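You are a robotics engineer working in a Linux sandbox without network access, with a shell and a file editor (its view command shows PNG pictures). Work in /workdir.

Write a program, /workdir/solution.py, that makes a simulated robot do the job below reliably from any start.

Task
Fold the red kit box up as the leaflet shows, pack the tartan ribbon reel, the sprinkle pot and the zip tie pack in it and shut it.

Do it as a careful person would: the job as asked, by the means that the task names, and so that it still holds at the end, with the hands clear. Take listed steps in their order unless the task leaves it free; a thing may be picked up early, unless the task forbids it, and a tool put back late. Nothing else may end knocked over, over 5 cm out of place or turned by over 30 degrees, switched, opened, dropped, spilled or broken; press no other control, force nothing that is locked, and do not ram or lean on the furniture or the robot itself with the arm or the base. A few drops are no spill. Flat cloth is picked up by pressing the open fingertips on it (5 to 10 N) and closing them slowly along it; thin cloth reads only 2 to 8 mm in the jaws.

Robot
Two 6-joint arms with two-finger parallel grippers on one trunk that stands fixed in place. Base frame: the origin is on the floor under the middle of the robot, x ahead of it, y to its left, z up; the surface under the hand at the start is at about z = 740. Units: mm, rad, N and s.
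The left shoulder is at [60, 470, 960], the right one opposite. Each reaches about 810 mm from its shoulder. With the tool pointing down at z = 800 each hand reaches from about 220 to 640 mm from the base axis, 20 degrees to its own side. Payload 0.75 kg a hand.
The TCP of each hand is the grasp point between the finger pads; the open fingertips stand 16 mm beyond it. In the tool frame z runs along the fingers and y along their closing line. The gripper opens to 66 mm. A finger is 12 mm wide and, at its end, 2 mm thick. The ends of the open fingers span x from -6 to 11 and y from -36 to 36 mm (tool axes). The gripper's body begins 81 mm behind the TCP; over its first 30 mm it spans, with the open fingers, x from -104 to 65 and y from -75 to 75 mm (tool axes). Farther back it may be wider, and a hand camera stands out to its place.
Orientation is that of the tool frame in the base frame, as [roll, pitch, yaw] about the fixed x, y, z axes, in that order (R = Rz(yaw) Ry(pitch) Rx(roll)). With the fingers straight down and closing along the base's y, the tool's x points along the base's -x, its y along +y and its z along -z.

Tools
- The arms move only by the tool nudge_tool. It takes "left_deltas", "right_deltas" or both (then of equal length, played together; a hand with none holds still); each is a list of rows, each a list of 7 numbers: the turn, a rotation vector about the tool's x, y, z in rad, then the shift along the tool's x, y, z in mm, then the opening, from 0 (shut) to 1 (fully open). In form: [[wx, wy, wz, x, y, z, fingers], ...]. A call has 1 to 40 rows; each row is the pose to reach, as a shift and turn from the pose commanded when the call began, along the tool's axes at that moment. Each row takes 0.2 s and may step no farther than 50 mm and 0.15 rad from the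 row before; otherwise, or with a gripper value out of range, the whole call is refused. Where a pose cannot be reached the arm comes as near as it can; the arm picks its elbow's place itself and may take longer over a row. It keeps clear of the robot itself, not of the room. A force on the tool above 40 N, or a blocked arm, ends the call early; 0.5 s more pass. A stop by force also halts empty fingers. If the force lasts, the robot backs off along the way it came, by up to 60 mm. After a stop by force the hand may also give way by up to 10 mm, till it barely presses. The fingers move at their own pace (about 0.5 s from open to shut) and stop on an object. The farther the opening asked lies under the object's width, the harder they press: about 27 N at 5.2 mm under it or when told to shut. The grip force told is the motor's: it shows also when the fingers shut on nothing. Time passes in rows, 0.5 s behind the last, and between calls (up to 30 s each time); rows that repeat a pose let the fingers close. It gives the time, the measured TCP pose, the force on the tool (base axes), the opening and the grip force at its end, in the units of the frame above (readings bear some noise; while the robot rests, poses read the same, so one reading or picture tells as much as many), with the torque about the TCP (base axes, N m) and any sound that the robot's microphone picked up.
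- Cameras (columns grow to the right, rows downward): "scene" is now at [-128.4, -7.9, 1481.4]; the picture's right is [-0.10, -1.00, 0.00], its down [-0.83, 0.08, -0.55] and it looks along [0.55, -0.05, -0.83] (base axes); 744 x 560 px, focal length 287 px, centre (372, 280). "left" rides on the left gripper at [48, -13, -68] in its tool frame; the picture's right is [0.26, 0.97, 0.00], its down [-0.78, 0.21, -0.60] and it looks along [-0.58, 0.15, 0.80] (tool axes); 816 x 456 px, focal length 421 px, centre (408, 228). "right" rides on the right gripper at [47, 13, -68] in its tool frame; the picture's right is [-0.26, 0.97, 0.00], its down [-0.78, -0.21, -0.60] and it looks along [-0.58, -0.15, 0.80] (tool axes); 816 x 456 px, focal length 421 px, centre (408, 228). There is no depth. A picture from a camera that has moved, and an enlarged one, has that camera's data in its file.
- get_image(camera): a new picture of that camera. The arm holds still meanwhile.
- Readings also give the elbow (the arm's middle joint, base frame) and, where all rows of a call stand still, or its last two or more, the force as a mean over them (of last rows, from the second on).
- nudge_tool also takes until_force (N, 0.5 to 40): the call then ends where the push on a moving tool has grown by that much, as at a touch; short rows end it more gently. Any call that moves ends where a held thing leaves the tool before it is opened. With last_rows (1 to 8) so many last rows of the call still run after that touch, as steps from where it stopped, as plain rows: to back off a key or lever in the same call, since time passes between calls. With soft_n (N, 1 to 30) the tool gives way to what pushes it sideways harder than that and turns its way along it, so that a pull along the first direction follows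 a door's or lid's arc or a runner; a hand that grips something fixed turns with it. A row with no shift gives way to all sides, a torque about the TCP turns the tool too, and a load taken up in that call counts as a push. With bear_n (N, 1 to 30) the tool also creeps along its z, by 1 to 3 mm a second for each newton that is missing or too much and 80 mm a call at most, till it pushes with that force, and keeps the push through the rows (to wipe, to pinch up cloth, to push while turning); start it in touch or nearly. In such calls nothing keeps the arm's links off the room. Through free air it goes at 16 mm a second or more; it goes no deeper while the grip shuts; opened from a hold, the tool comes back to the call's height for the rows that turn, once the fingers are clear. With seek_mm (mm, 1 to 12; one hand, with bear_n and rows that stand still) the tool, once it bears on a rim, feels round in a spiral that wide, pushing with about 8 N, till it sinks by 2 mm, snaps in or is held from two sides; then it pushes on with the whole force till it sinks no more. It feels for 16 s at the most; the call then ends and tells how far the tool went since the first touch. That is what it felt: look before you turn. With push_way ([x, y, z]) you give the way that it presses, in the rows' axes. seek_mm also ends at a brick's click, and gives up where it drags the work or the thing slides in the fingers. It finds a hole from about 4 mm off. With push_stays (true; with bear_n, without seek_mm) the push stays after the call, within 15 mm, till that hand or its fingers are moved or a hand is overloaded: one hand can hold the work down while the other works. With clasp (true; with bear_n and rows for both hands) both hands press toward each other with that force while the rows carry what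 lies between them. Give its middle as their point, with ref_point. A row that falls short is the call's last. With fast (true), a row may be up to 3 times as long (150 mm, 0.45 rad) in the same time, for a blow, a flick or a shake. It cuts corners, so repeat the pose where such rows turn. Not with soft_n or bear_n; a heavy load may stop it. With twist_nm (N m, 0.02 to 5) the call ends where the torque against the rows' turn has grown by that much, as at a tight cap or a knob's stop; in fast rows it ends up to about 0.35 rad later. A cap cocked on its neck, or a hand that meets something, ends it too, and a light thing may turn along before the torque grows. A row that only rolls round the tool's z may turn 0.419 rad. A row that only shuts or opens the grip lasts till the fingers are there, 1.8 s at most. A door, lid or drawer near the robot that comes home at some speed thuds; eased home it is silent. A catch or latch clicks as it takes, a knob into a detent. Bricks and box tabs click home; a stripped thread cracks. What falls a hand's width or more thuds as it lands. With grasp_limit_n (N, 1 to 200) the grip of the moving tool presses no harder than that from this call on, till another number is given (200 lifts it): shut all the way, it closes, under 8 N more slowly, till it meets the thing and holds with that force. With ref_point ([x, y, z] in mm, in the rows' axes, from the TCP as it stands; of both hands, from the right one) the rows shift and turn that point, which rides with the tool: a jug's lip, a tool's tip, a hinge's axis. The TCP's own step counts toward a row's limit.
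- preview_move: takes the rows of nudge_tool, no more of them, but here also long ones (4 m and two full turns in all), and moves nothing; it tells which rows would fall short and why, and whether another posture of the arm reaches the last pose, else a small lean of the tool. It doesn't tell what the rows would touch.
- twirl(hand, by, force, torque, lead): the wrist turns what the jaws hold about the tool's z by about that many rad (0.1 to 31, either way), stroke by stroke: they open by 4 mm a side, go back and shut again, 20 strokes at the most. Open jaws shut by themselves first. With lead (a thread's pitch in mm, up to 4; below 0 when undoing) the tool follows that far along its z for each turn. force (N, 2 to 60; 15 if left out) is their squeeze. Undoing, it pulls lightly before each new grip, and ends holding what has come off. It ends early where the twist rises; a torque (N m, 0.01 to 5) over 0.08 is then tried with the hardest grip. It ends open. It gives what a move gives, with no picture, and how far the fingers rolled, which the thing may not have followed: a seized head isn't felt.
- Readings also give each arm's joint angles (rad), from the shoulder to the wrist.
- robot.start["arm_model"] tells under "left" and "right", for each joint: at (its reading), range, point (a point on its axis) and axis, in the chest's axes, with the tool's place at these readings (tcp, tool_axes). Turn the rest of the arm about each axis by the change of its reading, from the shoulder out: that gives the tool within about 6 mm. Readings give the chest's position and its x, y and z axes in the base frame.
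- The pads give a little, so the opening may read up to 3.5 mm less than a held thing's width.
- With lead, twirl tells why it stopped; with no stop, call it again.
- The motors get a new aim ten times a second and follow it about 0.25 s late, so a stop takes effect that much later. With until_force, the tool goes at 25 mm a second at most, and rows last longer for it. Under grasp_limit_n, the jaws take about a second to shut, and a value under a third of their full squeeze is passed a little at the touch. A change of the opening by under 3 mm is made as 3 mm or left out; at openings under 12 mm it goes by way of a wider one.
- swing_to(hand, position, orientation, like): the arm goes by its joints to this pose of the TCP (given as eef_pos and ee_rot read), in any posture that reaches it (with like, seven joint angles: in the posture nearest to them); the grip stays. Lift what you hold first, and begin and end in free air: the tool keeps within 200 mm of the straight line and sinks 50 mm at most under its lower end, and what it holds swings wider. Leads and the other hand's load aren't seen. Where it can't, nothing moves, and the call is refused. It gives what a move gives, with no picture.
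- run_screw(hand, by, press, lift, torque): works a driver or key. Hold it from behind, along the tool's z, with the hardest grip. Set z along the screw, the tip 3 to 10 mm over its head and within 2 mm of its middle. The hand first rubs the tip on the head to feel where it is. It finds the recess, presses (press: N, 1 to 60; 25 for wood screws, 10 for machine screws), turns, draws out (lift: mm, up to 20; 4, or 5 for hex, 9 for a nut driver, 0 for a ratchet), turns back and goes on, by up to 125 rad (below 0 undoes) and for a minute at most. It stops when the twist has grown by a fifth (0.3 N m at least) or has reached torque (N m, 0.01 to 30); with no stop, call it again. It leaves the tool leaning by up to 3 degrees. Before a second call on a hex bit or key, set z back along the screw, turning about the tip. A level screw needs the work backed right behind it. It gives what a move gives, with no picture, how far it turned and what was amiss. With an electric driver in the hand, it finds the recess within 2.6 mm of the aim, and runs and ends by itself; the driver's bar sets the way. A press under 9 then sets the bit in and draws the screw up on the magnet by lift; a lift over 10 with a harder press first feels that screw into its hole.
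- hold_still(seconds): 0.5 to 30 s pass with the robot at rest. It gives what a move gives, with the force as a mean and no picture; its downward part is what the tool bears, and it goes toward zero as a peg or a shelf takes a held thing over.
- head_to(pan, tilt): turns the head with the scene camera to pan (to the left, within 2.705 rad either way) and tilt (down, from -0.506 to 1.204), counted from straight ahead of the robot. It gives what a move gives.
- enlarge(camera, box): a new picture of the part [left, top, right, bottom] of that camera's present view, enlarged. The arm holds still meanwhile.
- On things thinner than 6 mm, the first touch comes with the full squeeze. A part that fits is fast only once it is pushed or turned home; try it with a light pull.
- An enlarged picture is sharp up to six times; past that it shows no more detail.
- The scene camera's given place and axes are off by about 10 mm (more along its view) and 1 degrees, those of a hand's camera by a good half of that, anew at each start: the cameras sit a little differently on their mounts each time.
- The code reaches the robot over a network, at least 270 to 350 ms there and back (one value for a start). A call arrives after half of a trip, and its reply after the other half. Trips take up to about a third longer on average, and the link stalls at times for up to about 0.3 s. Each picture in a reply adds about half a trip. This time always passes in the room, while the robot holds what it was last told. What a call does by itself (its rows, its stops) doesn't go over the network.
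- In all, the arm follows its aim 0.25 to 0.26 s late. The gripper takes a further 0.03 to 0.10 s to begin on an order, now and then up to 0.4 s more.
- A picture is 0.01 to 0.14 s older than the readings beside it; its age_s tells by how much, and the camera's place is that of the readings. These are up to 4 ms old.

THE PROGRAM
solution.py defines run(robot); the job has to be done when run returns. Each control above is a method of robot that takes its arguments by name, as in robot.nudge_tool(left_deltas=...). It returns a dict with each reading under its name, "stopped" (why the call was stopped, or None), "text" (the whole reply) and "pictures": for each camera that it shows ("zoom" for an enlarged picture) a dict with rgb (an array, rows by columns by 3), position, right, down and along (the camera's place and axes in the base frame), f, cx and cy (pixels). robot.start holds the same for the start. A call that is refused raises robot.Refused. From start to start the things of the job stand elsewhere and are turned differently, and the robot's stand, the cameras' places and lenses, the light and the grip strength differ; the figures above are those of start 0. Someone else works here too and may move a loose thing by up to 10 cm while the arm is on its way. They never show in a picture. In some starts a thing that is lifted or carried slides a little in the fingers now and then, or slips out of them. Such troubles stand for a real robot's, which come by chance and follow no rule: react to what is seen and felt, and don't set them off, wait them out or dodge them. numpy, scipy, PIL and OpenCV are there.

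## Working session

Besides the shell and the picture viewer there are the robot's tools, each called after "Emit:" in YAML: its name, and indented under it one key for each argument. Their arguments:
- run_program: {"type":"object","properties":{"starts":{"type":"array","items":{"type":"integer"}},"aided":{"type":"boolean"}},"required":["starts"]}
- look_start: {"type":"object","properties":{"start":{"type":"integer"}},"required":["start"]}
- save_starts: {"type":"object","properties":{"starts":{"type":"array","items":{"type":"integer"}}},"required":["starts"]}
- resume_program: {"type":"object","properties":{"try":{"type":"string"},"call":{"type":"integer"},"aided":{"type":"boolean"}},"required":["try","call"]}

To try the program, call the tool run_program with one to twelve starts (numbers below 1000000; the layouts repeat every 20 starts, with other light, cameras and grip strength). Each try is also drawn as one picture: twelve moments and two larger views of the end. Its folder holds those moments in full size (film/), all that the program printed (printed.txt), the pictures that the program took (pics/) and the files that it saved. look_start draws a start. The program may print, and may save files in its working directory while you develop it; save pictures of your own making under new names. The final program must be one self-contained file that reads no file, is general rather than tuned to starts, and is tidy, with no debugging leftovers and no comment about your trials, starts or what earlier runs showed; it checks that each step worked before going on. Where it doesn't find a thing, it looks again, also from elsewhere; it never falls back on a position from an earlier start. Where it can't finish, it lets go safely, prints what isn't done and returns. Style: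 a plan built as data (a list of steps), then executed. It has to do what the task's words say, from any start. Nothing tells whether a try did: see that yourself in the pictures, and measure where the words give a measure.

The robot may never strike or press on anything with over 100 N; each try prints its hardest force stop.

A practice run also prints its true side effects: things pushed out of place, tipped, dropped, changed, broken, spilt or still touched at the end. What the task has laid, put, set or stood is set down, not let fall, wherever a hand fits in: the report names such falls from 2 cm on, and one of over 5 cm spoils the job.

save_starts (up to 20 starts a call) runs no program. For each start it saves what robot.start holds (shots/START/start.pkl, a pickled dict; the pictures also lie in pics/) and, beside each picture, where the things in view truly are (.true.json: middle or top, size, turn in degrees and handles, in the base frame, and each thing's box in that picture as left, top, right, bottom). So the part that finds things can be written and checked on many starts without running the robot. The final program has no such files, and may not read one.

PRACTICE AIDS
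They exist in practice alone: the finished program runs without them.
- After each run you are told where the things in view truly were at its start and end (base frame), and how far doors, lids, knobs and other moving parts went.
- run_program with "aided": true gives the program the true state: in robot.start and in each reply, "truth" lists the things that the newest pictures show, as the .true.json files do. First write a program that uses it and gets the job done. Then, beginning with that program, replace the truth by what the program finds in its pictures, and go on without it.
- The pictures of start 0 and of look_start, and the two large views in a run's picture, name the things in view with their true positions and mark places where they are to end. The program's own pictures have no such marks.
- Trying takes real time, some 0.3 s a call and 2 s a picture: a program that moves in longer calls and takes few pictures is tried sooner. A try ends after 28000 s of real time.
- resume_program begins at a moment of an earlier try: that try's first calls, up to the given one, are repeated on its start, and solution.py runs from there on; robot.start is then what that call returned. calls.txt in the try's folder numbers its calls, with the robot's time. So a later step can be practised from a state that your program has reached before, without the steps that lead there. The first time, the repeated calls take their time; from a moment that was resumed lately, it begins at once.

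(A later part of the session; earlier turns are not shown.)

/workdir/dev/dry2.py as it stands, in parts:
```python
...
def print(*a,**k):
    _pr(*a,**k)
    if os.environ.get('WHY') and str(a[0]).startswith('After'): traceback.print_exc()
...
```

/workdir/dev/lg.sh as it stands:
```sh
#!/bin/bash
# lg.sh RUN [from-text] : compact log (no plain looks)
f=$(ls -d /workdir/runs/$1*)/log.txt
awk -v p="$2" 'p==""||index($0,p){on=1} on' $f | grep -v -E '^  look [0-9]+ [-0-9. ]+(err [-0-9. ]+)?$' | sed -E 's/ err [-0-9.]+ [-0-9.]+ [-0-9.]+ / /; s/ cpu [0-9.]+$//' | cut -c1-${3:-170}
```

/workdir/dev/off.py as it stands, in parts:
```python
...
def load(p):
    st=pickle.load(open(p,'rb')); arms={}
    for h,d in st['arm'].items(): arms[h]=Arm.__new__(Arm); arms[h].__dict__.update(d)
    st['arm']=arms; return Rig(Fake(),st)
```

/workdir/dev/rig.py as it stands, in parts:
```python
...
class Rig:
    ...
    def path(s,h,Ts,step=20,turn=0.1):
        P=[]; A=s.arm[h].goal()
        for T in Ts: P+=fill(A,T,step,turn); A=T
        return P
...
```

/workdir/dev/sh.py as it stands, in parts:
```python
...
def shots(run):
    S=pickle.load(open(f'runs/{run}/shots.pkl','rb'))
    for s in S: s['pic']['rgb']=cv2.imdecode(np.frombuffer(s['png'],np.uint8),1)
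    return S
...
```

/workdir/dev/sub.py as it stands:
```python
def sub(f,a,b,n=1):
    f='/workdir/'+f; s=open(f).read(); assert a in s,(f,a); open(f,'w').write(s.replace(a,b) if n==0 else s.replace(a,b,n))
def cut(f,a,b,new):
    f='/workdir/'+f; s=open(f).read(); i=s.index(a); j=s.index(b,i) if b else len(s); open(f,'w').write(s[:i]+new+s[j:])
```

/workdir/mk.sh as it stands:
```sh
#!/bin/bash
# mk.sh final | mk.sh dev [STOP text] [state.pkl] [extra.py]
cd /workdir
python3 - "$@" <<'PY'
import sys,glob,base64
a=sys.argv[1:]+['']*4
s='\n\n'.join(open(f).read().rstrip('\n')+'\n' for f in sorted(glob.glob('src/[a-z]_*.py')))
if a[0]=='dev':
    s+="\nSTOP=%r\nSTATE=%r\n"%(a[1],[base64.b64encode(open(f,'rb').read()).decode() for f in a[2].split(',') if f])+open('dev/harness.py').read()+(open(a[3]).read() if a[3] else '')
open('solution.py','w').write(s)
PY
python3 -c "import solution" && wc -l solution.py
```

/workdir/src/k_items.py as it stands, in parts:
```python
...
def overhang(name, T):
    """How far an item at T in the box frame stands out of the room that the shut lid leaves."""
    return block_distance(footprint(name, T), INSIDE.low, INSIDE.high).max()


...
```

Emit:
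resume_program:
  try: "083_start85"
  call: 393
  aided: true

```text
start 85: the program ran to its end; ended at 1169 s after 19 calls; force stops 0; side effects: none; picture: runs/088_start85/film.png
truly, at the start (base frame, mm): red kit box middle [428.0, -118.0, 741.0], turned -174.0 degrees; tartan ribbon reel middle [328.0, 184.0, 756.0], turned -83.0 degrees; red kit box inside top [429.0, -120.0, 743.0], turned -174.0 degrees; sprinkle pot middle [412.0, 195.0, 757.0], turned -83.0 degrees; zip tie pack middle [497.0, 206.0, 754.0], turned -83.0 degrees; trims tray middle [417.0, 195.0, 746.0], turned -83.0 degrees; red kit box inner wall middle [409.0, 66.0, 741.0], turned to 0.0 degrees (shut 90.0, open 0.0); red kit box wall top middle [412.0, 37.0, 741.0], turned to -0.0 degrees (shut 90.0, open 0.0); red kit box right side middle [307.0, -131.0, 741.0], turned to 0.0 degrees (shut 90.0, open 0.0); red kit box right front ear middle [294.0, -4.0, 741.0], turned to -0.0 degrees (shut 90.0, open 0.0); red kit box front wall middle [415.0, 9.0, 741.0], turned to -0.0 degrees (shut 90.0, open 0.0); red kit box right back ear middle [320.0, -257.0, 741.0], turned to 0.0 degrees (shut 90.0, open 0.0); red kit box left front ear middle [536.0, 22.0, 741.0], turned to -0.0 degrees (shut 90.0, open 0.0); red kit box back wall middle [442.0, -245.0, 741.0], turned to -0.0 degrees (shut 90.0, open 0.0); red kit box left side middle [550.0, -105.0, 741.0], turned to 0.0 degrees (shut 90.0, open 0.0); towel middle [530.0, 383.0, 761.0], its own corners [[664.0, 397.0, 742.0], [591.0, 445.0, 741.0], [395.0, 319.0, 763.0], [521.0, 398.0, 783.0]], 21% lying open
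truly, at the end (base frame, mm): red kit box middle [356.0, -80.0, 741.0], turned -177.0 degrees; tartan ribbon reel middle [390.0, -92.0, 755.0], turned -156.0 degrees; sprinkle pot middle [378.0, -12.0, 770.0], turned -167.0 degrees; zip tie pack middle [314.0, -80.0, 753.0], turned -87.0 degrees; towel middle [530.0, 383.0, 761.0], its own corners [[664.0, 397.0, 742.0], [591.0, 445.0, 741.0], [395.0, 319.0, 763.0], [521.0, 398.0, 783.0]], 21% lying open; red t-shirt middle [574.0, -753.0, 772.0], its own corners (two of the hem, then the upper outer ends) [[570.0, -674.0, 741.0], [578.0, -746.0, 741.0], [476.0, -802.0, 741.0], [651.0, -698.0, 741.0]], the middle of its top edge [551.0, -837.0, 745.0], 21% lying open; trims tray middle [417.0, 196.0, 746.0], turned -83.0 degrees; red kit box back wall middle [362.0, -183.0, 767.0], turned to 87.4 degrees (shut 90.0, open 0.0)
truly, parts that move: red kit box inner wall turns from 90 (shut) to 0 (open) degrees: 0 at the start, -1.6 to 109.7 on the way, 89.6 at the end; red kit box wall top turns from 90 (shut) to 0 (open) degrees: -0 at the start, -0 to 90.4 on the way, 90 at the end; red kit box right side turns from 90 (shut) to 0 (open) degrees: 0 at the start, 0 to 160.4 on the way, 90.1 at the end; red kit box right front ear turns from 90 (shut) to 0 (open) degrees: -0 at the start, -72.2 to 142.2 on the way, 89.6 at the end; red kit box front wall turns from 90 (shut) to 0 (open) degrees: -0 at the start, -0 to 90.5 on the way, 89.5 at the end; red kit box right back ear turns from 90 (shut) to 0 (open) degrees: 0 at the start, -72.6 to 117.1 on the way, 89.5 at the end; red kit box left front ear turns from 90 (shut) to 0 (open) degrees: -0 at the start, -78.8 to 128.8 on the way, 89.6 at the end; red kit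 box back wall turns from 90 (shut) to 0 (open) degrees: -0 at the start, -0 to 90.5 on the way, 87.4 at the end
```

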